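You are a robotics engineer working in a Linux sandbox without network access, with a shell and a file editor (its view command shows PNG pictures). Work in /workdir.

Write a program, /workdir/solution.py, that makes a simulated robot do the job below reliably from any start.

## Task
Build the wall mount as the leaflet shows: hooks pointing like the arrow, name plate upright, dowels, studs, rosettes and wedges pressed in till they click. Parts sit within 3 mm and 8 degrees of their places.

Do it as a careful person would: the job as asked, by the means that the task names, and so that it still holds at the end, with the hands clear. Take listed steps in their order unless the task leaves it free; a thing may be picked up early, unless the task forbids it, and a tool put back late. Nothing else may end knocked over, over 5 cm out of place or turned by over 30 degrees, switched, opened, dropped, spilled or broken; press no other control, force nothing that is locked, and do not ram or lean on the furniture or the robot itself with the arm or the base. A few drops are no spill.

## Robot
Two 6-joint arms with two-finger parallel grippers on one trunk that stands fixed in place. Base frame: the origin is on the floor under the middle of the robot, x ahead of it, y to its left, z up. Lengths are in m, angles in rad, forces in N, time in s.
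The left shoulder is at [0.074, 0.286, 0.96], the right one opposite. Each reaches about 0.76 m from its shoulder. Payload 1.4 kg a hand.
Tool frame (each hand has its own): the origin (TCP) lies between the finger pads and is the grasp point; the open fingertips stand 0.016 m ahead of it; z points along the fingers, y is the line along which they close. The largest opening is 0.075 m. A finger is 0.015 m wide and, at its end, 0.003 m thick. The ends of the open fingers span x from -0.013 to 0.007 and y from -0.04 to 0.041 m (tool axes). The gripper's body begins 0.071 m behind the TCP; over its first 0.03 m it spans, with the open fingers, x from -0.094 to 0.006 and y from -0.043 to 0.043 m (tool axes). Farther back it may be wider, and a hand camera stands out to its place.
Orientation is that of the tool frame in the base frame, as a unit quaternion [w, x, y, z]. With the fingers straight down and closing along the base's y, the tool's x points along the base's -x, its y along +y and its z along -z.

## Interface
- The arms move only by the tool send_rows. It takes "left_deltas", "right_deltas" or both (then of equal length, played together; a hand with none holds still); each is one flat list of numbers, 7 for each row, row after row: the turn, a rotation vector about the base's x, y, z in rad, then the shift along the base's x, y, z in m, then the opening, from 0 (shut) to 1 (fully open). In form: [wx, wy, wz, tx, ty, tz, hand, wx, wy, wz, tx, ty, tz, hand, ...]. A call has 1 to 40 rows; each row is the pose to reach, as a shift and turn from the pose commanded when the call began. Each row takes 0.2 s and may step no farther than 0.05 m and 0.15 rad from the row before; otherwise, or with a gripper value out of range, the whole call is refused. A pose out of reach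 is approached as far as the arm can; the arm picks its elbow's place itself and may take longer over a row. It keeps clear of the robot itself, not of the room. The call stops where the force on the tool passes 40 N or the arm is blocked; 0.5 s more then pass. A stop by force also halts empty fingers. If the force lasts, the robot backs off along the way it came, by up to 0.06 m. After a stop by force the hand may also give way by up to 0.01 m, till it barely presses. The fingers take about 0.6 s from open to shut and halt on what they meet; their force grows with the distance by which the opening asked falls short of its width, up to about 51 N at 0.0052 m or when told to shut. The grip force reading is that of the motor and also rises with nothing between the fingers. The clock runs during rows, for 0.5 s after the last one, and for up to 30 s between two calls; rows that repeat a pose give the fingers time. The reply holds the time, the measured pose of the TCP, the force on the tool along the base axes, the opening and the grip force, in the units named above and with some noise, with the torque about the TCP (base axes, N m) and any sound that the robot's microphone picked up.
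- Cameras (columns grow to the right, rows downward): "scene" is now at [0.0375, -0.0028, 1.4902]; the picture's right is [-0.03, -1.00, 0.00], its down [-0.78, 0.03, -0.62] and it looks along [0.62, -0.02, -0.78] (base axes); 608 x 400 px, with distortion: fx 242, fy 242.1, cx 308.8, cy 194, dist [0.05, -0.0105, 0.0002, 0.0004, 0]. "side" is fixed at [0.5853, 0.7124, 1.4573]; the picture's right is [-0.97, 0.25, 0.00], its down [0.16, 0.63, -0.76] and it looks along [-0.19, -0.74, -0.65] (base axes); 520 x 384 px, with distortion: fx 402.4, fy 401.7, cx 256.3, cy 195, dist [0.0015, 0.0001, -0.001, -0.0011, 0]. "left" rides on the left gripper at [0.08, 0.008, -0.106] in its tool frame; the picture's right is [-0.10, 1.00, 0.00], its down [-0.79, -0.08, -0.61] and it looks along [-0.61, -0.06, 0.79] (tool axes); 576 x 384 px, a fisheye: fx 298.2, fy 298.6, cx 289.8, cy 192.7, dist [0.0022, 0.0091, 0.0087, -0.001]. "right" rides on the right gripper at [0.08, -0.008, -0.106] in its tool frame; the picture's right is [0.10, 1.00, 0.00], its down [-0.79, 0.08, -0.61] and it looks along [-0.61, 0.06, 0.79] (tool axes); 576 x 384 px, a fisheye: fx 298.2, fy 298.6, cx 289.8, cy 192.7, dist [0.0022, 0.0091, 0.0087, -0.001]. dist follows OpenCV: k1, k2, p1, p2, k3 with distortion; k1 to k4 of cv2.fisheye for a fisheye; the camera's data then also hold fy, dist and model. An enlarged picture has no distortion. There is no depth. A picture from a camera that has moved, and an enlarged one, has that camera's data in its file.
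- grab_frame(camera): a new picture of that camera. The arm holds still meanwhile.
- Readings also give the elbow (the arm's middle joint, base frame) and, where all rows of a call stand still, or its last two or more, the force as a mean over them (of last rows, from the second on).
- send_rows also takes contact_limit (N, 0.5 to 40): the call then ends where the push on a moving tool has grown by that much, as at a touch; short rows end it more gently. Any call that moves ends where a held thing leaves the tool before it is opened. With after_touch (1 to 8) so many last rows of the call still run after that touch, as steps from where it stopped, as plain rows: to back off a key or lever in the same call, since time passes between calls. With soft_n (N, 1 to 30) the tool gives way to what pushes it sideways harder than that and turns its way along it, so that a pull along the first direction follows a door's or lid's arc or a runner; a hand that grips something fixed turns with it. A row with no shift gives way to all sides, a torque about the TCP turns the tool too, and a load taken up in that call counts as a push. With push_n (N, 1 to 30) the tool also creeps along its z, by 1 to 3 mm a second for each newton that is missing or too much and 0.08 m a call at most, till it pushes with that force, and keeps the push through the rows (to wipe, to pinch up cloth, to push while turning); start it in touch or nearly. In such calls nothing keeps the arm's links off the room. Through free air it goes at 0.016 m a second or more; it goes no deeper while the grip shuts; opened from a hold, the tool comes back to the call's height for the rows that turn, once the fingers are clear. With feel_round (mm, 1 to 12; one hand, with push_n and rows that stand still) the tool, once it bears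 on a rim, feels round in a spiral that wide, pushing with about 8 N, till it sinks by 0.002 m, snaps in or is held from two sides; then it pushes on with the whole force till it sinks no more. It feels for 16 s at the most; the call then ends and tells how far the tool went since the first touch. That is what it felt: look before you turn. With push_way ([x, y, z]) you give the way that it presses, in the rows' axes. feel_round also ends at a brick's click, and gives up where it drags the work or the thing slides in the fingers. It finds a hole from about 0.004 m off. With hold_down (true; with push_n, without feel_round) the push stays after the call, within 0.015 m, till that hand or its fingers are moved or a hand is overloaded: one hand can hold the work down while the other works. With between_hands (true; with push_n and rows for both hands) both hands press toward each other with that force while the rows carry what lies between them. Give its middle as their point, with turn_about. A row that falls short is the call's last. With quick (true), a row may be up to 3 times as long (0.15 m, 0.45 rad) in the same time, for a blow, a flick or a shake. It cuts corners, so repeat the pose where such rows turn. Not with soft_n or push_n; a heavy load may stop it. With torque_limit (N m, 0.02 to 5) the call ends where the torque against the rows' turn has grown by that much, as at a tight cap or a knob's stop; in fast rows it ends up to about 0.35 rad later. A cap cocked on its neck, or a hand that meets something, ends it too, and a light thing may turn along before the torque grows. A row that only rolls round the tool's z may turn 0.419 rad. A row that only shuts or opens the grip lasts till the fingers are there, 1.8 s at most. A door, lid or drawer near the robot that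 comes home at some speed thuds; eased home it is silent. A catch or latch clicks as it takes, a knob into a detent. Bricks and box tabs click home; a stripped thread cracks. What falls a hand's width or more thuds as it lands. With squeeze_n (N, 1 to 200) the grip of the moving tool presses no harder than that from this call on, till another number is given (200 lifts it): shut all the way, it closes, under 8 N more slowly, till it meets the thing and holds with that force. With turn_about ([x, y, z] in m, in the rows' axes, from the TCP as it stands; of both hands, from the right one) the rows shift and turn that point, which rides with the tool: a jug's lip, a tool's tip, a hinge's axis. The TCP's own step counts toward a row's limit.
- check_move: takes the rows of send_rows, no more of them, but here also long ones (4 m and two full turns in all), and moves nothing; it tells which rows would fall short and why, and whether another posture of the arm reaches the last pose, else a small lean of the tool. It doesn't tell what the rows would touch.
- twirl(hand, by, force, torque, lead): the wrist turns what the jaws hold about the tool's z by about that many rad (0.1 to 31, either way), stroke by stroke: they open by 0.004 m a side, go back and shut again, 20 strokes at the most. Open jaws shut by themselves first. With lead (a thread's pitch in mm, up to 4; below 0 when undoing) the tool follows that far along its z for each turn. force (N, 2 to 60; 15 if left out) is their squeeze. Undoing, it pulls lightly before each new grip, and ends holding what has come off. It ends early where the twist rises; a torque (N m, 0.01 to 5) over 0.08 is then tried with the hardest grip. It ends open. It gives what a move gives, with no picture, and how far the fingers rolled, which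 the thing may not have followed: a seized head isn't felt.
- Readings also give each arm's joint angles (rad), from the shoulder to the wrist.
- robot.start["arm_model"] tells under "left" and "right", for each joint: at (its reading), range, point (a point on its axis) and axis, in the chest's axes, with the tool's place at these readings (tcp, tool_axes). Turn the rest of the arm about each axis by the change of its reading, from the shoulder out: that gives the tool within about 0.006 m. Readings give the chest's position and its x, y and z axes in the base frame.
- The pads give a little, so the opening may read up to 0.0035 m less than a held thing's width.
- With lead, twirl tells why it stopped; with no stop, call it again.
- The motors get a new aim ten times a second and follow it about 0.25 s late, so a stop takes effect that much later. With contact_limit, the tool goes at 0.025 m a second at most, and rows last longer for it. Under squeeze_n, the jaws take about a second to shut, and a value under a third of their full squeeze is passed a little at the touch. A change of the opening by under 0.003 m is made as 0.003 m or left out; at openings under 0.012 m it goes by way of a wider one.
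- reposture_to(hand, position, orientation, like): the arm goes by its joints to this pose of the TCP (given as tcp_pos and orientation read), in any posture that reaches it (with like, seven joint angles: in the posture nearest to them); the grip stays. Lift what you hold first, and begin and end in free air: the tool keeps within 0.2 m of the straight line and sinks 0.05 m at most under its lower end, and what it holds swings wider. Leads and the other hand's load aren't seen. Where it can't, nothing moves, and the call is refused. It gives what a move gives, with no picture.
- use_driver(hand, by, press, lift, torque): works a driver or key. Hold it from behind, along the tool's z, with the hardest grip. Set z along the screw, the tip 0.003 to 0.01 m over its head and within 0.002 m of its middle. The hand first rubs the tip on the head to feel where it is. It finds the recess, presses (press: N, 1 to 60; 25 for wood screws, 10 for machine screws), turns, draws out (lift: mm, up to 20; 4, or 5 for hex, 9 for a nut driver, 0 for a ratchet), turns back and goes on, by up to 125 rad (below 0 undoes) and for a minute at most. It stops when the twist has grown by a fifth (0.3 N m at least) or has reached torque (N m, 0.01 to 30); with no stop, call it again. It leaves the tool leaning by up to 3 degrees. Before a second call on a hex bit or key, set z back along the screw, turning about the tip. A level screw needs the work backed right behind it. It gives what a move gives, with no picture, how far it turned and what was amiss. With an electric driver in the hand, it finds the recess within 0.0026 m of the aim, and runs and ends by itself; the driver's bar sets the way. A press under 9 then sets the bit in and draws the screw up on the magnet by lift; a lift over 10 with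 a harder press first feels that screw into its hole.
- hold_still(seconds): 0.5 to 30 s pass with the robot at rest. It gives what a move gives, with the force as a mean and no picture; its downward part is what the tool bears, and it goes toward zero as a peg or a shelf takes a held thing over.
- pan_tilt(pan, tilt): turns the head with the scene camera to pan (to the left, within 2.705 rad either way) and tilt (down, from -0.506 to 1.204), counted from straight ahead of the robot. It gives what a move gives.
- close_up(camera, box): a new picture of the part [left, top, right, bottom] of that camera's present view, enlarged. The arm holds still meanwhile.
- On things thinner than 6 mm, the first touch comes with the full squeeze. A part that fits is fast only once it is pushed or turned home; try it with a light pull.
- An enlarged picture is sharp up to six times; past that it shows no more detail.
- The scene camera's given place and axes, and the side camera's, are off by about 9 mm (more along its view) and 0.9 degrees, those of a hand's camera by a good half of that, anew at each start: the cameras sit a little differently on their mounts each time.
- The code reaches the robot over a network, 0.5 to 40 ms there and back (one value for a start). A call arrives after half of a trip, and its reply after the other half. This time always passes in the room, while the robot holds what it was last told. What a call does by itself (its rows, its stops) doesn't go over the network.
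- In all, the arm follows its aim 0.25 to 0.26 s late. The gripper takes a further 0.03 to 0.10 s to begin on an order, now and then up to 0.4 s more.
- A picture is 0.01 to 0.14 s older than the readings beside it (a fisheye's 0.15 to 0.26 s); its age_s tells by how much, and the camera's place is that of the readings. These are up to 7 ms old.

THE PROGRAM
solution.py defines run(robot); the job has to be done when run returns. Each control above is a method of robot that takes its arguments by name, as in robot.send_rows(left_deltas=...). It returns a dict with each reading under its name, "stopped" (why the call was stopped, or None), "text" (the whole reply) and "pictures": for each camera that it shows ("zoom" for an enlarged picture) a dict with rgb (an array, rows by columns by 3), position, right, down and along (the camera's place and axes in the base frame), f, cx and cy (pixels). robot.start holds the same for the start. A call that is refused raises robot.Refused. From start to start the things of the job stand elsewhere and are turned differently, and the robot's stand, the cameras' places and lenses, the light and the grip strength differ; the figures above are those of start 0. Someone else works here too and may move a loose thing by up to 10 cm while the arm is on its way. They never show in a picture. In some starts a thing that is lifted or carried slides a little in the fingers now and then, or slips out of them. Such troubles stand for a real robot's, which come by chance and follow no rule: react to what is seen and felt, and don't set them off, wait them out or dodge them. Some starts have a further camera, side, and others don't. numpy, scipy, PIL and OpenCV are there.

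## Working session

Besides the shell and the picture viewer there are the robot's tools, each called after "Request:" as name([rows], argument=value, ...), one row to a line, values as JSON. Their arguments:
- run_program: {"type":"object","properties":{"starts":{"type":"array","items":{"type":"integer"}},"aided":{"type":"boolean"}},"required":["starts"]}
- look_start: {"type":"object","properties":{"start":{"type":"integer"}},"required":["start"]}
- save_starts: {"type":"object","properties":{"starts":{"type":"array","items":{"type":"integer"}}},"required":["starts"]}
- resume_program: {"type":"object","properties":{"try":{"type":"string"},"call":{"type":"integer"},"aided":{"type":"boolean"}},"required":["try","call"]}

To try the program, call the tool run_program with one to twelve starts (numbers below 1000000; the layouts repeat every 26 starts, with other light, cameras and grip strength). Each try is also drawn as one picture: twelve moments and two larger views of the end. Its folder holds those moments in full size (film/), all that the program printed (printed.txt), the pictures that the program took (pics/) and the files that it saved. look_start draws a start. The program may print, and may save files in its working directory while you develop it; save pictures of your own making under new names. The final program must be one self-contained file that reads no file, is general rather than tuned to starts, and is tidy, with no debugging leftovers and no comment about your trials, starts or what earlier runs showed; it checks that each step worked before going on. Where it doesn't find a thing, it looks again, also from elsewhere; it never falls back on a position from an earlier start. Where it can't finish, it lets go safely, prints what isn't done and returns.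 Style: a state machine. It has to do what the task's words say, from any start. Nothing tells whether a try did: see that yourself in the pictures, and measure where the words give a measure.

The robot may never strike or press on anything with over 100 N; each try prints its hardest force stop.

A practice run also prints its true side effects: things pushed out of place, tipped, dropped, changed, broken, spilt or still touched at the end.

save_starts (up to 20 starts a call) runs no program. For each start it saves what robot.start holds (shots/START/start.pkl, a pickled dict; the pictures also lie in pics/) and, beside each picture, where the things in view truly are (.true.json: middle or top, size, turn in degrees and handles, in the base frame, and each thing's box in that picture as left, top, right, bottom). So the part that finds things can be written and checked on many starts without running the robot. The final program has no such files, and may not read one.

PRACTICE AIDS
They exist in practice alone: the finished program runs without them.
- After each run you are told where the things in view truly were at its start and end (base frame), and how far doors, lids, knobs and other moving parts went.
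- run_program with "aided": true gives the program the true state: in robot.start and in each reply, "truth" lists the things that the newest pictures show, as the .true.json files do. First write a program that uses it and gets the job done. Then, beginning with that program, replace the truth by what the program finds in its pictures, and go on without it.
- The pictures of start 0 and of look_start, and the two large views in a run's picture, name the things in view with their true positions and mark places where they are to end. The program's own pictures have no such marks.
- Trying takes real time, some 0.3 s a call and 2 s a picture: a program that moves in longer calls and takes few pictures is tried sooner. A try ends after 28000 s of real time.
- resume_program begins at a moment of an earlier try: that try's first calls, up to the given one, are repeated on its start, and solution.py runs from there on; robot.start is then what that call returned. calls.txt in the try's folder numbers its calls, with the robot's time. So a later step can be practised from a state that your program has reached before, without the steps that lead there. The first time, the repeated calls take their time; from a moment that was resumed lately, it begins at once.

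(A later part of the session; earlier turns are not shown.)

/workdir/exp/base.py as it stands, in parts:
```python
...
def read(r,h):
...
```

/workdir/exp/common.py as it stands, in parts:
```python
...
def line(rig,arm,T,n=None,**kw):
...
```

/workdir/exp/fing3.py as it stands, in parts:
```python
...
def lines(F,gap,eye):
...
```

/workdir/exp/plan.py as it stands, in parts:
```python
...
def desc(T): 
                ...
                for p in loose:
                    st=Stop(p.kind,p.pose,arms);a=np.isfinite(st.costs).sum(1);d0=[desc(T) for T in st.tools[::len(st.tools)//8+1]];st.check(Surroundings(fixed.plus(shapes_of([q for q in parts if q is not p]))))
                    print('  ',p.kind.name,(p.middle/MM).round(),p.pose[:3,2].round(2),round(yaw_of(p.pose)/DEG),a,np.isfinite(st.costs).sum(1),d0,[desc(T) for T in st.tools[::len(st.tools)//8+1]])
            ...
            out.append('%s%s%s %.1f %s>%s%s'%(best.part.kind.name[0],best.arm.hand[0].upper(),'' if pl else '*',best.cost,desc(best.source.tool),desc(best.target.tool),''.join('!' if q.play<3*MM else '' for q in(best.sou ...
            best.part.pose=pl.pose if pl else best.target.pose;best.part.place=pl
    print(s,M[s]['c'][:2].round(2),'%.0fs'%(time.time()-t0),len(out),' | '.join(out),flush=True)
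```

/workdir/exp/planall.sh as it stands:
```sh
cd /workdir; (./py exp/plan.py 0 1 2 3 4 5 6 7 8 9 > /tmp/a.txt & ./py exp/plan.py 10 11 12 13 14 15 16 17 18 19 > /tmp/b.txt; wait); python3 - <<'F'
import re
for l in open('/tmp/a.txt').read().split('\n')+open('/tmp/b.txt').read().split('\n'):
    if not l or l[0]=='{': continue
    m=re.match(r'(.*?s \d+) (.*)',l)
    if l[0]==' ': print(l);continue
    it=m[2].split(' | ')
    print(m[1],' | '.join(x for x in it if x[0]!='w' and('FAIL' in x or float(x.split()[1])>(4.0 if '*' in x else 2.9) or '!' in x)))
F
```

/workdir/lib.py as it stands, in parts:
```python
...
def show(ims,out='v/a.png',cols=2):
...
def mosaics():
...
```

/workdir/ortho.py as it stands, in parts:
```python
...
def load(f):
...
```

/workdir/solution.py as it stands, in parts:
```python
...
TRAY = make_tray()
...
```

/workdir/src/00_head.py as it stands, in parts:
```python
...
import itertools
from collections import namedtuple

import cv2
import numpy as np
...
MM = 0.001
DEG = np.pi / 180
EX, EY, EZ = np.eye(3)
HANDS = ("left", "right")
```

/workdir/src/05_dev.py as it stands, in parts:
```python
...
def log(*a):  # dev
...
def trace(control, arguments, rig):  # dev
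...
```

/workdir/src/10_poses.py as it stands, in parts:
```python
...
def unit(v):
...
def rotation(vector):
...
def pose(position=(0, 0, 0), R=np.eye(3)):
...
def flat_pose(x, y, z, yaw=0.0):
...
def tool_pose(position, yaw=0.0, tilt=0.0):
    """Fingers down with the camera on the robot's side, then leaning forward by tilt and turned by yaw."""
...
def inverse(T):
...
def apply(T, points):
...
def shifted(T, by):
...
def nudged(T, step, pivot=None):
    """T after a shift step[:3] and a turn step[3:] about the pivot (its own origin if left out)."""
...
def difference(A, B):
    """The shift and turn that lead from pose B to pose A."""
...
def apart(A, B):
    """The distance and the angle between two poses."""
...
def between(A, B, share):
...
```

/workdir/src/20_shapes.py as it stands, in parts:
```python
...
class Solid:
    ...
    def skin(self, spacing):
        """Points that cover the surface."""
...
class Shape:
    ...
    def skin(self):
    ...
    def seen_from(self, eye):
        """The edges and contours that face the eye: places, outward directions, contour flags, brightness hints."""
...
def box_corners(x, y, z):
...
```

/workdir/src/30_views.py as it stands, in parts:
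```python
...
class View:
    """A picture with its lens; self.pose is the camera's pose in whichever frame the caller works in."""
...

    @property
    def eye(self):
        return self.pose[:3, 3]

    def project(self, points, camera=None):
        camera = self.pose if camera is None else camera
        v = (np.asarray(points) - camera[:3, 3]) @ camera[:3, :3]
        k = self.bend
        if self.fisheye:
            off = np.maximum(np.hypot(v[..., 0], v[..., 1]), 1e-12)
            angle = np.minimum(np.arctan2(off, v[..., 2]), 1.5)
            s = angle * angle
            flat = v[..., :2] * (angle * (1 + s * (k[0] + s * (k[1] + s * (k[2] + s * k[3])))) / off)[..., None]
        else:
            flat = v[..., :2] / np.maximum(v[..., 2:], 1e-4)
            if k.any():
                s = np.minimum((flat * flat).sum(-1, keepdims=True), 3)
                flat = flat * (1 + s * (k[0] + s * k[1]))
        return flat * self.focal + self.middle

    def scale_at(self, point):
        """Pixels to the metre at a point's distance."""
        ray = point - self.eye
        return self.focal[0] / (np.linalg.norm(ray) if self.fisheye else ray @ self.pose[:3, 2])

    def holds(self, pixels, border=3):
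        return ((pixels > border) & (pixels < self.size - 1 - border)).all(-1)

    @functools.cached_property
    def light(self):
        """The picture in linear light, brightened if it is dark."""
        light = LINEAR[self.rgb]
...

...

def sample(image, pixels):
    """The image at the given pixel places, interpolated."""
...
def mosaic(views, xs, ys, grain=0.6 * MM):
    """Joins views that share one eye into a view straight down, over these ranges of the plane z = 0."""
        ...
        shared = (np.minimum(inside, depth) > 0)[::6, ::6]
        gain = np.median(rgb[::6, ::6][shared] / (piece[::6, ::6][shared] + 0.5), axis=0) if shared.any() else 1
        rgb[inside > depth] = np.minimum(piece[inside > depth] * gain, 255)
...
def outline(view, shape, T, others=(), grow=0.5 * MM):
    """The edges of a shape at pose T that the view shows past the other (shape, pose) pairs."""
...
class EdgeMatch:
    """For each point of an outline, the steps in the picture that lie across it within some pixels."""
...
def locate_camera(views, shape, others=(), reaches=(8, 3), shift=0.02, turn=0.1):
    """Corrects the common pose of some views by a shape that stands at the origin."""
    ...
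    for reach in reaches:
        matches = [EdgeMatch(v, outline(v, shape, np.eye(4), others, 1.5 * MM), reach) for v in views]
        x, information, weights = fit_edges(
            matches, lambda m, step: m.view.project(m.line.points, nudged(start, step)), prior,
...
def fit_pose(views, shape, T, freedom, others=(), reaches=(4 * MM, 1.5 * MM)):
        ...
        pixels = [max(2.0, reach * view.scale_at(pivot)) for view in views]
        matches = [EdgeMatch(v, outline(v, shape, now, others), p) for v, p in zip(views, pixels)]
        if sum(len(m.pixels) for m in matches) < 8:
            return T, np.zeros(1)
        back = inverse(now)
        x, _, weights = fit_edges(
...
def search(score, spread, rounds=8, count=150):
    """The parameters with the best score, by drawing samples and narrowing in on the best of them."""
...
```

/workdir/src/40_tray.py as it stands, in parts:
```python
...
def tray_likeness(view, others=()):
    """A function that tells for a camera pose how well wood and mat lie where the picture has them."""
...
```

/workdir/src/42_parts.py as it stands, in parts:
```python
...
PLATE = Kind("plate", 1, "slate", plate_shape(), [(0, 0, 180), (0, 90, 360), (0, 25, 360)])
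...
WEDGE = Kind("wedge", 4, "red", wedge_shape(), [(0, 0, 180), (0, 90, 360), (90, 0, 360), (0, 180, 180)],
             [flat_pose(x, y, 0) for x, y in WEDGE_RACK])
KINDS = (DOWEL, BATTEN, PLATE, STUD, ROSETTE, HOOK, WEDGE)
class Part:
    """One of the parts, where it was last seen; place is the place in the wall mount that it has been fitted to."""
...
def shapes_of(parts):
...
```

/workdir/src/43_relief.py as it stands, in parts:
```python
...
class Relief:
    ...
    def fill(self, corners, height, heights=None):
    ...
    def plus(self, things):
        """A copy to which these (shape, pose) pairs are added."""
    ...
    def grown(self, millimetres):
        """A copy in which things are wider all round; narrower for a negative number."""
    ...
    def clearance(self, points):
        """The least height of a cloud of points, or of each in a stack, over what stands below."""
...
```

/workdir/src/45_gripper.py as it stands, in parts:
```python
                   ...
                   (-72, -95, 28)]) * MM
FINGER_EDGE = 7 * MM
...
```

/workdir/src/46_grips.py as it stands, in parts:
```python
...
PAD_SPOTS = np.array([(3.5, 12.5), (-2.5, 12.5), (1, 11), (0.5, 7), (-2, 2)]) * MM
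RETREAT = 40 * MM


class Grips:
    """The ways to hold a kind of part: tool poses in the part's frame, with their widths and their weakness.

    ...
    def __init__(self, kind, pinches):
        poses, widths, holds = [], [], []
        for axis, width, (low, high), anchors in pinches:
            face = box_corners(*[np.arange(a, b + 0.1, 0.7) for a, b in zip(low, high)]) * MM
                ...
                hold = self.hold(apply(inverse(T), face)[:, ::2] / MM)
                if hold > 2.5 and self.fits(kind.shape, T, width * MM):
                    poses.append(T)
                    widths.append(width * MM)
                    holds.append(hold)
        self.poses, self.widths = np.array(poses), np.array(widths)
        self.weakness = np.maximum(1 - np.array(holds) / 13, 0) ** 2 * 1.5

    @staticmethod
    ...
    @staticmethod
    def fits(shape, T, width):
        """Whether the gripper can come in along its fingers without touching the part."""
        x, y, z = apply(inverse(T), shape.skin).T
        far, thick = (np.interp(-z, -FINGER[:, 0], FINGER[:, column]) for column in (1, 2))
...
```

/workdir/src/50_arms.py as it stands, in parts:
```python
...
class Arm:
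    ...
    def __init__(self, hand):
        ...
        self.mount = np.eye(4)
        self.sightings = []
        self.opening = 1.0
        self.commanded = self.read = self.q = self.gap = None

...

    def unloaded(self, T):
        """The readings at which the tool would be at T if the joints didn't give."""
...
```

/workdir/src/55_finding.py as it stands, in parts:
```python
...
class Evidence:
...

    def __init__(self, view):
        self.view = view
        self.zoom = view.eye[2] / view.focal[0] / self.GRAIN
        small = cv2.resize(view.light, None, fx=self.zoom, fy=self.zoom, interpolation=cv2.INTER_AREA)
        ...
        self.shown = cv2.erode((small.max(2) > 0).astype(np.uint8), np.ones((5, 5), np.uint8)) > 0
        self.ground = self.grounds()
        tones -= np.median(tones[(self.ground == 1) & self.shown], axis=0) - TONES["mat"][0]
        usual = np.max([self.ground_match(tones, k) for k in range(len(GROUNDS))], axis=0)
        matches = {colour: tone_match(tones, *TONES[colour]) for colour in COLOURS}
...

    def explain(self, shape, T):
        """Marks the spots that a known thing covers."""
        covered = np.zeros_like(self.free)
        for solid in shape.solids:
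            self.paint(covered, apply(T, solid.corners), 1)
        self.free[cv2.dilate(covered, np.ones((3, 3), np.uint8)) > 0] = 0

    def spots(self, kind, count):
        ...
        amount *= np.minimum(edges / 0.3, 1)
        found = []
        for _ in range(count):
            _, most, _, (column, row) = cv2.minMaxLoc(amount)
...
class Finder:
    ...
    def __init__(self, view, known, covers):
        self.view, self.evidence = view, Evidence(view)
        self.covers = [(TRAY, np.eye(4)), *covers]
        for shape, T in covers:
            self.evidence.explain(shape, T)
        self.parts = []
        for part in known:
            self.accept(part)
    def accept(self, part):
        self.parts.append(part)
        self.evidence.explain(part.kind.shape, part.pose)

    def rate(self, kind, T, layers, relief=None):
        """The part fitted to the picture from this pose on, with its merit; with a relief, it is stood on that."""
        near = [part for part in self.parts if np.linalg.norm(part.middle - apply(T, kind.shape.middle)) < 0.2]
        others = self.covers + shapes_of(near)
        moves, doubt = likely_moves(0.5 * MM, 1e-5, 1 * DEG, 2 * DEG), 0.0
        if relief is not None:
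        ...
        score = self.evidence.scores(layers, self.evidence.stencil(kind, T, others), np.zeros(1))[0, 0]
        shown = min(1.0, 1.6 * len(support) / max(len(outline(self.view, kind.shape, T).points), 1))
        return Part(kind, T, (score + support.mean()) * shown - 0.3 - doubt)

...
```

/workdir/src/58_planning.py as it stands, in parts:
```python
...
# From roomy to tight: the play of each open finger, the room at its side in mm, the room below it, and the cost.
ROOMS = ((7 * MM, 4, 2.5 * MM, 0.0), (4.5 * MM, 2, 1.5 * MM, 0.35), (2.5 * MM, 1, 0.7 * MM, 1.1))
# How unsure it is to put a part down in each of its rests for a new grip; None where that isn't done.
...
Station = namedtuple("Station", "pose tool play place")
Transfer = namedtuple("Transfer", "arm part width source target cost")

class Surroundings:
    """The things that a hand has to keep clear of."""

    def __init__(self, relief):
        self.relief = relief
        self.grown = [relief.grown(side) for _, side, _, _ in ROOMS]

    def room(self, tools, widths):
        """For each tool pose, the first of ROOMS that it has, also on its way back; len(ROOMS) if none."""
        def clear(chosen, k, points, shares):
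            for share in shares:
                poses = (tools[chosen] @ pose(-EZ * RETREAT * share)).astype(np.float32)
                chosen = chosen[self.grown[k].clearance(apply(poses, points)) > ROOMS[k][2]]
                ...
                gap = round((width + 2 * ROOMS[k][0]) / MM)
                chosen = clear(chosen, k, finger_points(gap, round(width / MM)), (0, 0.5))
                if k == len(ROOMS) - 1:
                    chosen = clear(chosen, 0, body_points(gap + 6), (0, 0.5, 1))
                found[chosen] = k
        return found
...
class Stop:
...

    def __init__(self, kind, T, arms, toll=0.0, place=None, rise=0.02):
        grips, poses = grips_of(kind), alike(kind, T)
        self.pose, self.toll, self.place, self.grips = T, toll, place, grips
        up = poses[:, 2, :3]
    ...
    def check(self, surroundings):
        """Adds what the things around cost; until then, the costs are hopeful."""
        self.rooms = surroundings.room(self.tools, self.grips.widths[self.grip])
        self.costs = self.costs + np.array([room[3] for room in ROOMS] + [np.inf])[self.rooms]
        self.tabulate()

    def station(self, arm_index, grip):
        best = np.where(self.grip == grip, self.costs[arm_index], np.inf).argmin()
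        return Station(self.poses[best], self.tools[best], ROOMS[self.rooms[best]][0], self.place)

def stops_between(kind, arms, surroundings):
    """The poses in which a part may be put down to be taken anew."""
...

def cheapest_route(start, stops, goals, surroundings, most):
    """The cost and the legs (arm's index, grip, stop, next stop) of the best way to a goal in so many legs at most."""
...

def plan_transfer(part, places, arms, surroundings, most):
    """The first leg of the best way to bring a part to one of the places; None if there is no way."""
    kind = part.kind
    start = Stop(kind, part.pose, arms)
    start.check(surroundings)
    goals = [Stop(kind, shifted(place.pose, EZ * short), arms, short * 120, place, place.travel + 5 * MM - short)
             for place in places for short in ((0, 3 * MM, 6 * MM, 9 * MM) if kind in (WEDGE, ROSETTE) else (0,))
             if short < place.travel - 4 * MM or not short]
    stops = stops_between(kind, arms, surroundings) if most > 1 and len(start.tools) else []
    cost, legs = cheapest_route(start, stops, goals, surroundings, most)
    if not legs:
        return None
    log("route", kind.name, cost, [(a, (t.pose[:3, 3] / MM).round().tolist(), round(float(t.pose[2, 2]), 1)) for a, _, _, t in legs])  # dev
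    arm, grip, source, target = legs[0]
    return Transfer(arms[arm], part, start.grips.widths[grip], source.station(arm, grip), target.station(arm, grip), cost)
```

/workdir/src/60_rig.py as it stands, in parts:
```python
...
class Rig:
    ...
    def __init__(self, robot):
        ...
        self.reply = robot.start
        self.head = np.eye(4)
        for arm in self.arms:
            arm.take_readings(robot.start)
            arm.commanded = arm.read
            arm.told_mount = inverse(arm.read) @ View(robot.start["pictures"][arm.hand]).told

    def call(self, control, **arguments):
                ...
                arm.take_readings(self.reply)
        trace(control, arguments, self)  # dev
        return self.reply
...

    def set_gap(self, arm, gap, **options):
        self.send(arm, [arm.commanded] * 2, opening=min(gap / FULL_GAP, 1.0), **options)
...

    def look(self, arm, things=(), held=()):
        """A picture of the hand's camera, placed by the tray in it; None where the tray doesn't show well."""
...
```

```bash
cd /workdir && python3 - <<'E'
p='/workdir/src/46_grips.py';t=open(p).read()
t=t.replace("RETREAT = 40 * MM\n","")
t=t.replace('''with their widths and their weakness.''','''their widths and their weakness, and
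    how far back along the fingers the hand is clear of the part.''')
t=t.replace('''        poses, widths, holds = [], [], []
''','''        found = []
''')
t=t.replace('''                if hold > 2.5 and self.fits(kind.shape, T, width * MM):
                    poses.append(T)
                    widths.append(width * MM)
                    holds.append(hold)
        self.poses, self.widths = np.array(poses), np.array(widths)
        self.weakness = np.maximum(1 - np.array(holds) / 13, 0) ** 2 * 1.5
''','''                skin = apply(inverse(T), kind.shape.skin)
                if hold > 2.5 and self.fits(skin, width * MM):
                    nearest = skin[np.abs(skin[:, 0]) < 0.012, 2].min()
                    found.append((T, width * MM, max(1 - hold / 13, 0) ** 2 * 1.5, TIP - nearest + 0.01))
        self.poses, self.widths, self.weakness, self.retreats = map(np.array, zip(*found))
''')
t=t.replace('''    def fits(shape, T, width):''','''    def fits(skin, width):''').replace("x, y, z = apply(inverse(T), shape.skin).T","x, y, z = skin.T")
open(p,'w').write(t)
p='/workdir/src/58_planning.py';t=open(p).read()
t=t.replace("def room(self, tools, widths):","def room(self, tools, widths, retreats):")
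t=t.replace("poses = (tools[chosen] @ pose(-EZ * RETREAT * share)).astype(np.float32)","poses = (tools[chosen] @ pose(np.outer(retreats[chosen], -EZ * share))).astype(np.float32)")
t=t.replace("self.grips.widths[self.grip])","self.grips.widths[self.grip], self.grips.retreats[self.grip])")
t=t.replace("(0, 0.5))","(0, 0.5, 1))").replace("body_points(gap + 6), (0, 0.5, 1))","body_points(gap + 6), (0, 1))")
t=t.replace('"arm part width source target cost"','"arm part width retreat source target cost"').replace('''    return Transfer(arms[arm], part, start.grips.widths[grip], source.station(arm, grip), target.station(arm, grip), cost)''','''    return Transfer(arms[arm], part, start.grips.widths[grip], start.grips.retreats[grip],
                    source.station(arm, grip), target.station(arm, grip), cost)''')
open(p,'w').write(t)
E
./py exp/plan.py 14 11
```

```text
{'dowel': 1080, 'batten': 1205, 'plate': 2880, 'stud': 1080, 'rosette': 1080, 'hook': 3682, 'wedge': 2160} 378 421 36 3.6392390727996826
   plate [-210.  -81.    1.] [-0.48  0.    0.88] -180 [292 300] [0 0] ['+56/90', '+56/90', '+56/-90', '+56/-90', '+41/-90', '+32/-90', '+32/90', '+32/90'] []
14 [0.49 0.05] 9s 22 dR 1.2 +25/-0>+25/30 | dR 1.5 +45/60>+45/45 | dR 1.0 +0/0>+0/-0 | dR 1.1 +20/-75>+20/45 | bR 1.0 +10/-0>+10/-0 | bL 1.0 +0/-0>+0/-0 | plate:FAIL | sR 1.9 +20/105>+20/-0 | sR 2.1 -25/75>-25/-75 | rR 1.6 +0/60>+0/105^3 | rR* 3.8 -10/-3>-10/-30 | rL 2.1 +55/-30>-35/75^3 | hL 1.0 +10/75>+10/-0 | hL 1.2 +30/64>+30/-0 | hL 1.0 -0/77>+0/-90 | hL* 2.2 +0/48>+0/-120 | hR 1.0 +5/60>+5/-0 | wR 2.0 +40/0>+40/-0^0 | wR 2.0 +40/0>+40/-0^0 | wR 3.1 +40/0>+40/-0^9 | wR* 5.0 -0/-0>+0/90 | wL 3.1 +40/-90>+40/-0^9
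11 [ 0.54 -0.05] 5s 19 dR 1.2 +30/-30>+30/-0 | dR 1.4 +40/-90>+40/30 | dR 1.0 +0/0>+0/-0 | dR 1.2 +30/15>+30/-0 | bR 1.0 +10/0>+10/-0 | bL 1.1 +20/0>+20/-0 | pR 1.6 -10/26>-10/-90 | sR 1.9 +20/75>+20/-0 | sL 2.2 -30/-135>-30/-150 | rR 1.6 +0/-0>+0/105^3 | rL 2.3 +50/-50>+0/-135^0 | hL 1.4 +30/95>+30/-0 | hL 1.7 +65/21>+65/-0 | hL 1.1 +15/67>+15/-0 | hR 1.3 +30/3>+30/90 | wR 2.0 +40/-0>+40/-0^0 | wR 2.0 +40/-0>+40/-0^0 | wR 3.1 +40/-0>+40/-0^9 | wR 3.1 +40/-0>+40/-0^9
```

```bash
cd /workdir && cat > /tmp/s.py <<'E'
from lib import *
M=mosaics();K={k.name:k for k in KINDS};s=14
parts=[Part(K[n],T) for n,T in pickle.load(open(f'v/det{s}.pkl','rb'))];arms=[Arm(h) for h in HANDS]
for a in arms: a.base=inverse(flat_pose(*M[s]['c']))
fixed=BARE_TRAY.plus([]);fixed.fill(apply(a.base,box_corners((-.2,.177),(-.44,.44),[0])),.125)
p=[q for q in parts if q.kind is PLATE][0];S=Surroundings(fixed.plus(shapes_of([q for q in parts if q is not p])))
st=Stop(PLATE,p.pose,arms);R=[]
for T,g in zip(st.tools,st.grip):
    r=st.grips.retreats[g];B=T@pose(-EZ*r);f=apply(T,finger_points(37,32));c=f[:,2]-S.grown[2].at(f)
    R.append([np.arccos(-T[2,2])/DEG,r*1e3,st.grips.weakness[g],c.min()*1e3,*(f[c.argmin()]*1e3),S.grown[0].clearance(apply(T,body_points(43)))*1e3,S.grown[0].clearance(apply(B,body_points(43)))*1e3,S.grown[0].clearance(wrist_points(T))*1e3])
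R=np.array(R);print(R[np.argsort(-np.minimum(R[:,3],R[:,7:].min(1)))[:8]].round(1));print(R[R[:,0]<30][:6].round(1))
E
./py /tmp/s.py
```

```text
[[  34.6   21.2    0.    -3.2 -235.4  -26.4    9.1  -10.8  -41.7  129.3]
 [  34.6   21.2    0.    -3.2 -235.4  -26.4    9.1  -10.8  -41.7  129.3]
 [  34.6   20.7    0.    -5.6 -233.7  -29.     6.1  -10.4  -41.7  130.1]
 [  34.6   21.3    0.    -5.1 -234.4  -27.7    7.3  -10.9  -41.7  129.6]
 [  34.6   21.2    0.    -2.  -226.6  -85.4  -13.   -10.9  -41.8  128.9]
 [  34.6   21.2    0.    -2.  -226.6  -85.4  -13.   -10.9  -41.8  128.9]
 [  34.6   21.2    0.    -5.1 -234.4  -27.7    7.3  -10.9  -41.8  129.6]
 [  34.6   18.3    0.     0.3 -227.9  -88.2  -10.7   -8.6  -41.9  113. ]]
[[  29.2   18.2    0.    -1.6 -226.8  -76.6  -12.6  -45.6  -50.7  130.6]
 [  29.2   18.7    0.    -2.  -226.6  -82.5  -13.   -45.3  -50.7  132.8]
 [  29.2   19.9    0.    -3.1 -226.   -78.9  -14.1  -46.3  -50.7  129.5]
 [  28.9   17.5    0.    -1.3 -227.   -64.9  -12.3   -6.8  -47.9  130.5]
 [  28.9   17.5    0.    -1.3 -227.   -70.9  -12.3   -6.8  -47.9  127.9]
 [  28.9   19.     0.    -2.6 -226.3  -67.4  -13.6   -8.1  -47.9  127.3]]
```

```bash
cd /workdir && python3 - <<'E'
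p='/workdir/src/58_planning.py';t=open(p).read()
t=t.replace('''ROOMS = ((7 * MM, 4, 2.5 * MM, 0.0), (4.5 * MM, 2, 1.5 * MM, 0.35), (2.5 * MM, 1, 0.7 * MM, 1.1))''','''ROOMS = ((7 * MM, 4, 2.5 * MM, 0.0), (4.5 * MM, 2, 1.5 * MM, 0.35), (2.5 * MM, 1, 0.7 * MM, 1.1),
         (2 * MM, 0, 0.0, 4.0))''')
t=t.replace('''                if k == len(ROOMS) - 1:
                    chosen = clear(chosen, 0, body_points(gap + 6), (0, 1))
''','''                if k >= 2:
                    chosen = clear(chosen, 0 if k == 2 else k, body_points(gap + (6 if k == 2 else 0)), (0, 1))
''')
open(p,'w').write(t)
E
sed -i 's/(-.2,.177)/(-.2,.172)/' exp/plan.py; ./py exp/plan.py 14 | cut -c1-400
```

```text
{'dowel': 1080, 'batten': 1205, 'plate': 2880, 'stud': 1080, 'rosette': 1080, 'hook': 3682, 'wedge': 2160} 378 421 36 3.7541043758392334
14 [0.49 0.05] 13s 22 dR 1.2 +25/-0>+25/30 | dR 1.5 +45/60>+45/45 | dR 1.0 +0/0>+0/-0 | dR 1.1 +20/-75>+20/45 | bR 1.0 +10/-0>+10/-0 | bL 1.0 +0/-0>+0/-0 | pL 5.1 +29/-90>+0/-90! | sR 1.9 +20/105>+20/-0 | sR 2.1 -25/75>-25/-75 | rR 1.6 +0/60>+0/105^3 | rR* 3.8 -5/-3>-5/-30 | rL 2.1 +55/-30>-35/75^3 | hL 1.0 +10/75>+10/-0 | hL 1.2 +30/64>+30/-0 | hL 1.0 -0/77>+0/-90 | hL* 2.2 +0/48>+0/-120 | hR 1.0
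```

```bash
cd /workdir
df -h /workdir | tail -1; du -sh runs/009_start11; ls runs/009_start11/pics | head -5; grep -i -m3 heard runs/009_start11/log.txt | cut -c1-300; python3 - <<'E'
import json,glob
for f in sorted(glob.glob('/workdir/runs/004_start12/pics/*zoom.json')):
    j=json.load(open(f));print(j['f'],j['cx'],j['cy'])
import pickle
s=pickle.load(open('/workdir/shots/0/start.pkl','rb'));print(list(s))
E
python3 - <<'E'
p='/workdir/src/50_arms.py';t=open(p).read()
t=t.replace('''        self.sightings = []
''','''        self.sightings = []
        self.offset = np.zeros(6)
''')
t=t.replace('''    def unloaded(self, T):''','''    @property
    def tool(self):
        """Where the tool is now, with the offset that the last look has shown."""
        return nudged(self.pose_at(self.q), self.offset)

    @property
    def aim(self):
        """Where the tool would be if the joints had reached their command."""
        return nudged(self.pose_at(self.linkage.joints(self.commanded)), self.offset)

    @property
    def parked(self):
        """The readings at which the arm leaves the table to the other arm and to the head camera."""
        return self.linkage.joints(tool_pose((0.2, 0.47 * self.side, 1.03), 0.4 * self.side))

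    def straight(self, A, B, stride):
        """The readings along a straight line of the tool."""
        far, turn = apart(A, B)
        shares = np.linspace(0, 1, int(max(far / stride, turn / 0.1)) + 2)[1:]
        return list(self.joints_for(np.array([nudged(between(A, B, share), -self.offset) for share in shares])))

    def raised(self, T, height):
        """T raised to a height, and moved to or from the shoulder as far as it takes to stay in reach."""
        if T[2, 3] >= height:
            return T
        inward = unit((apply(self.base, self.linkage.points[0]) - T[:3, 3]) * (1, 1, 0))
        moves = np.outer(np.arange(30) * 5 * MM, (1, -1)).ravel()
        poses = shifted(T, np.outer(moves, inward) + EZ * (height - T[2, 3]))
        return poses[(self.margin(poses) > 0.05).argmax()]

    def unloaded(self, T):''')
open(p,'w').write(t)

p='/workdir/src/60_rig.py';t=open(p).read()
t=t.replace('''            arm.told_mount = inverse(arm.read) @ View(robot.start["pictures"][arm.hand]).told
''','')
t=t.replace('''        self.head = np.eye(4)
''','''        self.head = None
        self.clicked = False
''')
t=t.replace('''        trace(control''','''        sounds = " ".join(line for line in self.reply["text"].splitlines() if line.startswith("heard"))
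        self.clicked |= "snap" in sounds or "click" in sounds
        trace(control''')
t=t.replace('''    def set_gap(self''','''    def glide(self, arm, *poses, stride=0.01, rest=2, **options):
        """Moves the tool through these poses in straight lines. Returns why it stopped, or None."""
        path = [q for A, B in zip((arm.aim, *poses), poses) for q in arm.straight(A, B, stride)]
        return self.follow(arm, path, rest=rest, **options)

    def travel(self, arm, goal, relief, load=None, room=0.015, leaving=()):
        """Moves the tool through the leaving poses, then over the relief to the goal; load lists what it holds."""
        gap = round(arm.gap / MM)
        cloud = np.vstack([finger_points(gap, gap)[::3], body_points(gap), *([] if load is None else [load])])
        poses = [arm.aim, *leaving]
        for height in np.arange(0.03, 0.32, 0.01):
            ends = arm.raised(poses[-1], height), arm.raised(goal, height)
            tools = arm.pose_at(np.linspace(*arm.joints_for(np.array(ends)), 50))
            if min(relief.clearance(points).min() for points in (apply(tools, cloud), wrist_points(tools))) > room:
                break
        path = [q for A, B in zip(poses, poses[1:]) for q in arm.straight(A, B, 0.01)]
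        path += arm.straight(poses[-1], ends[0], 0.02) + [arm.joints_for(ends[0]), arm.joints_for(ends[1])]
        arm.offset = np.zeros(6)
        path += [path[-1]] + arm.straight(ends[1], goal, 0.02)
        stopped = self.follow(arm, path, rest=2)
        if stopped or apart(arm.tool, goal)[0] > 0.012:
            raise Trouble(f"the {arm.hand} hand did not get through: {stopped or 'it fell short'}")

    def park(self, arm, relief):
        if np.abs(arm.q - arm.parked).max() > 0.05:
            self.travel(arm, arm.pose_at(arm.parked), relief, room=0.03)

    def set_gap(self''')
i=t.index('    def look(')
t=t[:i]+'''    def overview(self):
        """A view straight down on the table, joined from enlarged pictures of the head camera."""
        boxes = [box_corners((-0.24, 0.2), (y - 0.165, y + 0.165), [0]) for y in (-0.39, -0.13, 0.13, 0.39)]
        views = [self.close_up("scene", self.head, box, 60) for box in boxes]
        wide = self.picture("scene")
        wide.pose = self.head.pose
        return mosaic([wide] + views, (-0.26, 0.3), (-0.62, 0.62))

    def look(self, arm, things=(), held=(), pressing=False):
        """A picture of the hand's camera, placed by the tray in it, or by the readings where the tray doesn't show.

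        Things and held list (shape, pose) pairs that may hide the tray, the latter in the tool frame.
        """
        view = self.picture(arm.hand)
        expected = arm.tool @ arm.mount
        carried = [(gripper_shape(round(arm.gap / MM)), np.eye(4)), *held]
        known = len(arm.sightings) >= 5
        for rough in (False, True) if known else (True,):
            view.pose = expected
            if rough:
                likeness = tray_likeness(view, [(s, arm.tool @ T) for s, T in carried])
                spread = np.repeat([0.004, 0.015] if known else [0.012, 0.05], 3)
                view.pose = nudged(expected, search(lambda x: likeness(nudged(expected, x)), spread)[0])
            others = [*things, *((s, view.pose @ inverse(arm.mount) @ T) for s, T in carried)]
            information, weights = locate_camera([view], TRAY, others, (8, 4, 2.5), *((0.003, 0.015) if known else ()))
            seen = view.pose @ inverse(arm.mount)
            log("look", arm.hand, rough, len(weights), weights.mean(), short(difference(seen, arm.tool)))  # dev
            if len(weights) > 60 and weights.mean() > 0.45 and (not known or apart(seen, arm.tool)[0] < 0.012):
                if not pressing:
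                    if np.trace(np.linalg.inv(information + np.eye(6))[:3, :3]) < (0.7 * MM) ** 2:
                        arm.learn(seen)
                    arm.offset = difference(seen, arm.pose_at(arm.q))
                return view
            if len(weights) <= 60:
                break
        view.pose = expected
        return view
'''
open(p,'w').write(t)

p='/workdir/src/30_views.py';t=open(p).read()
t=t.replace('''        matches = [EdgeMatch(v, outline(v, shape, np.eye(4), others, 1.5 * MM), reach) for v in views]
''','''        lines = [outline(view, shape, np.eye(4), others, 1.5 * MM) for view in views]
        if min(len(line.points) for line in lines) < 8:
            return np.zeros((6, 6)), np.zeros(1)
        matches = [EdgeMatch(view, line, reach) for view, line in zip(views, lines)]
''')
t=t.replace('''        if sum(len(m.pixels) for m in matches) < 8:
            return T, np.zeros(1)
''','''        if not matches:
            return T, np.zeros(1)
''').replace('''        matches = [EdgeMatch(v, outline(v, shape, now, others), p) for v, p in zip(views, pixels)]
''','''        lines = [outline(view, shape, now, others) for view in views]
        matches = [EdgeMatch(view, line, p) for view, line, p in zip(views, lines, pixels) if len(line.points) >= 8]
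''')
t=t.replace('''        gain = np.median''','''        shared &= piece[::6, ::6, 1] > 10
        gain = np.median''')
open(p,'w').write(t)

p='/workdir/src/55_finding.py';t=open(p).read()
t=t.replace('''        tones -= np.median(tones[(self.ground == 1) & self.shown], axis=0) - TONES["mat"][0]
''','''        plain = int(((self.ground == 1) & self.shown).sum() > 2000)
        tones -= np.median(tones[(self.ground == plain) & self.shown], axis=0) - TONES[GROUNDS[plain]][0]
''')
t=t.replace('''    def __init__(self, view):
        self.view = view
        self.zoom''','''    def __init__(self, view, covers):
        self.view = view
        self.zoom''')
t=t.replace('''        self.ground = self.grounds()
''','''        for shape, T in covers:
            self.shown &= ~self.covered(shape, T)
        self.ground = self.grounds()
''')
t=t.replace('''    def explain(self, shape, T):
        """Marks the spots that a known thing covers."""
        covered = np.zeros_like(self.free)
        for solid in shape.solids:
            self.paint(covered, apply(T, solid.corners), 1)
        self.free[cv2.dilate(covered, np.ones((3, 3), np.uint8)) > 0] = 0
''','''    def covered(self, shape, T):
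        """The spots that a thing covers."""
        covered = np.zeros(self.shown.shape, np.uint8)
        for solid in shape.solids:
            self.paint(covered, apply(T, solid.corners), 1)
        return cv2.dilate(covered, None) > 0
''')
t=t.replace("Evidence(view)","Evidence(view, covers)").replace('''        for shape, T in covers:
            self.evidence.explain(shape, T)
''','').replace("self.evidence.explain(part.kind.shape, part.pose)","self.evidence.free[self.evidence.covered(part.kind.shape, part.pose)] = 0")
t=t.replace('''    def rate(self, kind''','''    def hiding(self, kind, T):
        """The things that may hide a part at this pose."""
        middle = apply(T, kind.shape.middle)
        return self.covers + shapes_of(part for part in self.parts if np.linalg.norm(part.middle - middle) < 0.2)

    def share_shown(self, kind, T):
        points = outline(self.view, kind.shape, T, self.hiding(kind, T)).points
        shown = sample(self.evidence.shown.astype(np.uint8), self.evidence.pixels(points)).sum()
        return shown / len(kind.shape.seen_from(apply(inverse(T), self.view.eye)))

    def confirm(self, part):
        """How well the view bears a part out where it was last seen; None if that spot is hidden."""
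        if self.share_shown(part.kind, part.pose) < 0.45:
            return None
        return self.rate(part.kind, part.pose, self.evidence.layers(part.kind)).merit

    def rate(self, kind''')
t=t.replace('''        near = [part for part in self.parts if np.linalg.norm(part.middle - apply(T, kind.shape.middle)) < 0.2]
        others = self.covers + shapes_of(near)
''','''        others = self.hiding(kind, T)
''').replace('''        shown = min(1.0, 1.6 * len(support) / max(len(outline(self.view, kind.shape, T).points), 1))
''','''        shown = min(1.0, 1.6 * self.share_shown(kind, T))
''')
open(p,'w').write(t)

p='/workdir/src/58_planning.py';t=open(p).read()
t=t.replace('''    """The things that a hand has to keep clear of."""

    def __init__(self, relief):
        self.relief = relief
''','''    """The things that a hand has to keep clear of, and the tool poses at which something has gone wrong."""

    def __init__(self, relief, failures=()):
        self.relief, self.failures = relief, failures
''')
t=t.replace('''    def __init__(self, kind, T, arms, toll=0.0, place=None, rise=0.02):
        grips, poses = grips_of(kind), alike(kind, T)
''','''    def __init__(self, kind, grips, T, arms, toll=0.0, place=None, rise=0.02):
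        poses = alike(kind, T)
''')
t=t.replace('''+ [np.inf])[self.rooms]
''','''+ [np.inf])[self.rooms]
        for failure in surroundings.failures if len(self.tools) else ():
            far, turn = apart(self.tools, failure)
            self.costs += 0.8 * np.exp(-(far / 0.01) ** 2 - (turn / 0.25) ** 2)
''')
i=t.index('def stops_between')
t=t[:i]+'''def stops_between(kind, grips, arms, surroundings):
    """The poses in which a part may be put down to be taken anew."""
    stops = [Stop(kind, grips, T, arms, 0.4) for T in kind.seats
             if surroundings.relief.clearance(apply(T, kind.shape.skin)) > -MM]
    for rest, toll in zip(kind.rests, UNSURE[kind]):
        if toll is not None:
            radius = np.linalg.norm(apply(rest.pose, kind.shape.corners)[:, :2], axis=1).max()
            for spot in surroundings.free_spots(min(radius, 0.045) + 8 * MM, 12):
                for yaw in np.arange(0, max(rest.period, 0.1) - 0.01, np.pi / 6):
                    T = flat_pose(*spot, yaw) @ rest.pose
                    if surroundings.grown[0].clearance(apply(T, kind.shape.skin)) > -MM:
                        stops.append(Stop(kind, grips, T, arms, toll))
    return stops


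def stops_at(places, grips, arms):
    """The poses in which a part may be let go at these places; short of home, it has to be pressed afterwards."""
    return [Stop(place.kind, grips, shifted(place.pose, EZ * short), arms, short * 120, place,
                 place.travel + 5 * MM - short)
            for place in places for short in np.arange(0, place.travel - 4 * MM if place.clicks else MM, 3 * MM)]


'''+t[t.index('def cheapest_route'):t.index('def plan_transfer')]+'''def plan_transfer(part, places, arms, surroundings, most):
    """The first leg of the best way to bring a part to one of the places; None if there is no way."""
    kind, grips = part.kind, grips_of(part.kind)
    start = Stop(kind, grips, part.pose, arms)
    start.check(surroundings)
    stops = stops_between(kind, grips, arms, surroundings) if most > 1 and len(start.tools) else []
    cost, legs = cheapest_route(start, stops, stops_at(places, grips, arms), surroundings, most)
    if not legs:
        return None
    log("route", kind.name, cost, [(a, (t.pose[:3, 3] / MM).round().tolist(), round(float(t.pose[2, 2]), 1)) for a, _, _, t in legs])  # dev
    arm, grip, source, target = legs[0]
    return Transfer(arms[arm], part, grips.widths[grip], grips.retreats[grip],
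                    source.station(arm, grip), target.station(arm, grip), cost)


def plan_release(transfer, held, places, surroundings):
    """Where to let go of a part that lies in the tool frame at held: at one of the places, else on a free spot."""
    kind, arms = transfer.part.kind, [transfer.arm]
    grips = SimpleNamespace(poses=inverse(held)[None], widths=np.array([transfer.width]),
                            retreats=np.array([transfer.retreat]))
    for stops in (lambda: stops_at(places, grips, arms), lambda: stops_between(kind, grips, arms, surroundings)):
        stops = [stop for stop in stops() if len(stop.tools)]
        for stop in stops:
            stop.check(surroundings)
        best = min(stops, key=lambda stop: stop.toll + stop.table.min(), default=None)
        if best and len(best.tools):
            return best.station(0, 0)
    return None


def plan_press(part, arms, surroundings):
    """The arm, the gap and the tool's pose with which a fingertip bears on a part at its place; None if none can."""
    top = apply(part.place.pose, EZ * part.kind.shape.corners[:, 2].max())
    top[:2] = apply(part.pose, EZ * part.kind.shape.corners[:, 2].max())[:2]
    gap = 8 * MM if part.kind is WEDGE else 0.0
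    tools = []
    for yaw, tilt, lean in itertools.product(np.arange(-150, 151, 15), np.arange(-30, 51, 5), np.arange(-30, 31, 5)):
        T = tool_pose((0, 0, 0), yaw * DEG, tilt * DEG) @ pose(R=rotation(EX * lean * DEG))
        if not gap or abs(yaw) == 90:
            sides = gap / 2 + np.array([0, 3 * MM]) if gap else np.array([-3, 3]) * MM
            corners = apply(T, box_corners(FINGER[0, 1:2].tolist() + [FINGER_EDGE], sides * np.sign(T[0, 1] + 1e-9), [TIP]))
            tools.append(shifted(T, top - np.average(corners, 0, np.exp(-corners[:, 2] / (0.5 * MM) + corners[:, 2].min() / (0.5 * MM)))))
    tools = np.array(tools)
    costs = np.array([np.maximum(strain(arm, tools), strain(arm, shifted(tools, EZ * 0.02))) for arm in arms])
    costs += 2 * (1 - tools[:, 2, 2] ** 2) + 0.1 * (tools[:, 0, 0] + 1)
    for grown, (_, _, below, toll) in zip(surroundings.grown[:3], ROOMS):
        clear = grown.clearance(apply(tools, finger_points(round(gap / MM), round(gap / MM)))) > below
        clear &= surroundings.grown[0].clearance(apply(tools, body_points(round(gap / MM)))) > below
        if np.isfinite(costs[:, clear]).any():
            arm, best = np.unravel_index(np.where(clear, costs, np.inf).argmin(), costs.shape)
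            return arms[arm], gap, tools[best]
    return None
'''
t=t.replace('''            corners = apply(T, box_corners(FINGER[0, 1:2].tolist() + [FINGER_EDGE], sides * np.sign(T[0, 1] + 1e-9), [TIP]))
            tools.append(shifted(T, top - np.average(corners, 0, np.exp(-corners[:, 2] / (0.5 * MM) + corners[:, 2].min() / (0.5 * MM)))))
''','''            corners = apply(T, box_corners((FINGER[0, 1], FINGER_EDGE), sides * np.sign(T[0, 1] + 1e-9), [TIP]))
            lowness = np.exp((corners[:, 2].min() - corners[:, 2]) / MM)
            tools.append(shifted(T, top - np.average(corners, 0, lowness)))
''')
open(p,'w').write(t)
p='/workdir/src/00_head.py';t=open(p).read()
t=t.replace("from collections import namedtuple\n","from collections import namedtuple\nfrom types import SimpleNamespace\n")
open(p,'w').write(t)
p='/workdir/exp/plan.py';t=open(p).read()
t=t.replace("Stop(p.kind,p.pose,arms)","Stop(p.kind,grips_of(p.kind),p.pose,arms)")
t=t.replace("best.part.place=pl\n","""best.part.place=pl
            if pl and pl.clicks and best.target.pose[2,3]>pl.pose[2,3]+1e-4:
                r=plan_press(best.part,arms,Surroundings(fixed.plus(shapes_of([q for q in parts if q is not best.part]))))
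                out[-1]+=' press '+(r[0].hand[0]+desc(r[2])+str(r[2][:3,2].round(2)) if r else 'NONE')
""")
open(p,'w').write(t)
E
./py exp/plan.py 5 12 9 6| sed 's/.* | \(r[LR] .*\) | h.* | \(w.*\)/&/' | grep -o -E '^[0-9]+ |[a-zA-Z]+ [0-9.]+ [^|]* press [^|]*'
```

```text
/dev/vda        252G  2.4G   79G   3% /
42M	runs/009_start11
000_left.json
000_left.png
000_right.json
000_right.png
000_scene.json
  #49 t55 right 4 {'contact_limit': 20} at [-81.4 -75.2  39.9] F [-1.6, 0.1, 15.8] gap 10.3/55 heard: snap
heard: snap
  #80 t87 right 10 {'push_n': 15, 'push_way': [0, 0, -1]} at [ 74.1 -76.2  40.6] F [-6.7, -2.6, 14.5] gap 10.6/55 heard: snap
666.6 663.3 87.0
723.9 361.9 131.8
786.6 53.5 178.3
['stopped', 'text', 'clock', 'left_tcp_pos', 'left_orientation', 'left_wrist_force', 'left_ft_torque', 'left_finger_gap', 'left_grip_force', 'left_joint angles', 'left_elbow', 'right_tcp_pos', 'right_orientation', 'right_wrist_force', 'right_ft_torque', 'right_finger_gap', 'right_grip_force', 'right_joint angles', 'right_elbow', 'chest position', 'chest axes', 'head pan, tilt', 'pictures', 'arm_model']
5 
sL 2.1 +30/-90>+30/-0 press l+15/75[ 0.25 -0.07 -0.97] 
rL 1.8 +0/-0>+0/105^3 press l+5/90[ 0.09 -0.   -1.  ] 
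wL 3.1 +40/-90>+40/-0^9 press l+15/90[ 0.26 -0.   -0.97] 
wL 3.1 +40/-0>+40/-0^9 press l-21/94[ 0.26 -0.25 -0.93]
12 
sR 2.1 +25/120>+25/30 press r+15/-75[ 0.25  0.07 -0.97] 
rR 1.7 +0/-45>+0/-105^3 press r+5/-90[ 0.09  0.   -1.  ] 
rR 2.4 +5/-92>+55/-0^3 press l+20/60[ 0.3  -0.17 -0.94] 
wR 3.1 +40/-0>+40/-0^9 press r-21/-94[ 0.26  0.25 -0.93] 
wR 3.1 +40/-0>+40/-0^9 press r+15/-90[ 0.26  0.   -0.97]
9 
sL 2.0 +25/60>+25/-30 press l+15/75[ 0.25 -0.07 -0.97] 
sL 2.1 +30/30>+30/-30 press l+20/75[ 0.33 -0.09 -0.94] 
rL 1.9 +20/-90>+20/-0^3 press l+10/75[ 0.17 -0.04 -0.98] 
rL 2.2 -35/-90>+55/-0^3 press r+15/-75[ 0.25  0.07 -0.97] 
wR 3.1 +40/0>+40/-0^9 press r-21/-94[ 0.26  0.25 -0.93] 
wL 3.1 +40/-60>+40/-0^9 press l+15/90[ 0.26 -0.   -0.97]
6 
dL 2.2 -35/60>+55/30 press l+0/-0[ 0.  0. -1.] 
sL 1.8 +0/-0>+0/-0 press l+0/-0[ 0.  0. -1.] 
sL 1.8 +0/-90>+0/45 press l+5/-0[ 0.09  0.   -1.  ] 
rL 1.6 -0/-0>+0/-0^3 press l+0/-0[ 0.  0. -1.] 
rR 1.6 -0/-0>+0/-0^3 press r+0/-0[ 0.  0. -1.] 
wR 3.1 +40/-0>+40/-0^9 press l+10/-90[ 0.17  0.   -0.98] 
wR 3.1 +40/-0>+40/-0^9 press r+10/90[ 0.17 -0.   -0.98]
```

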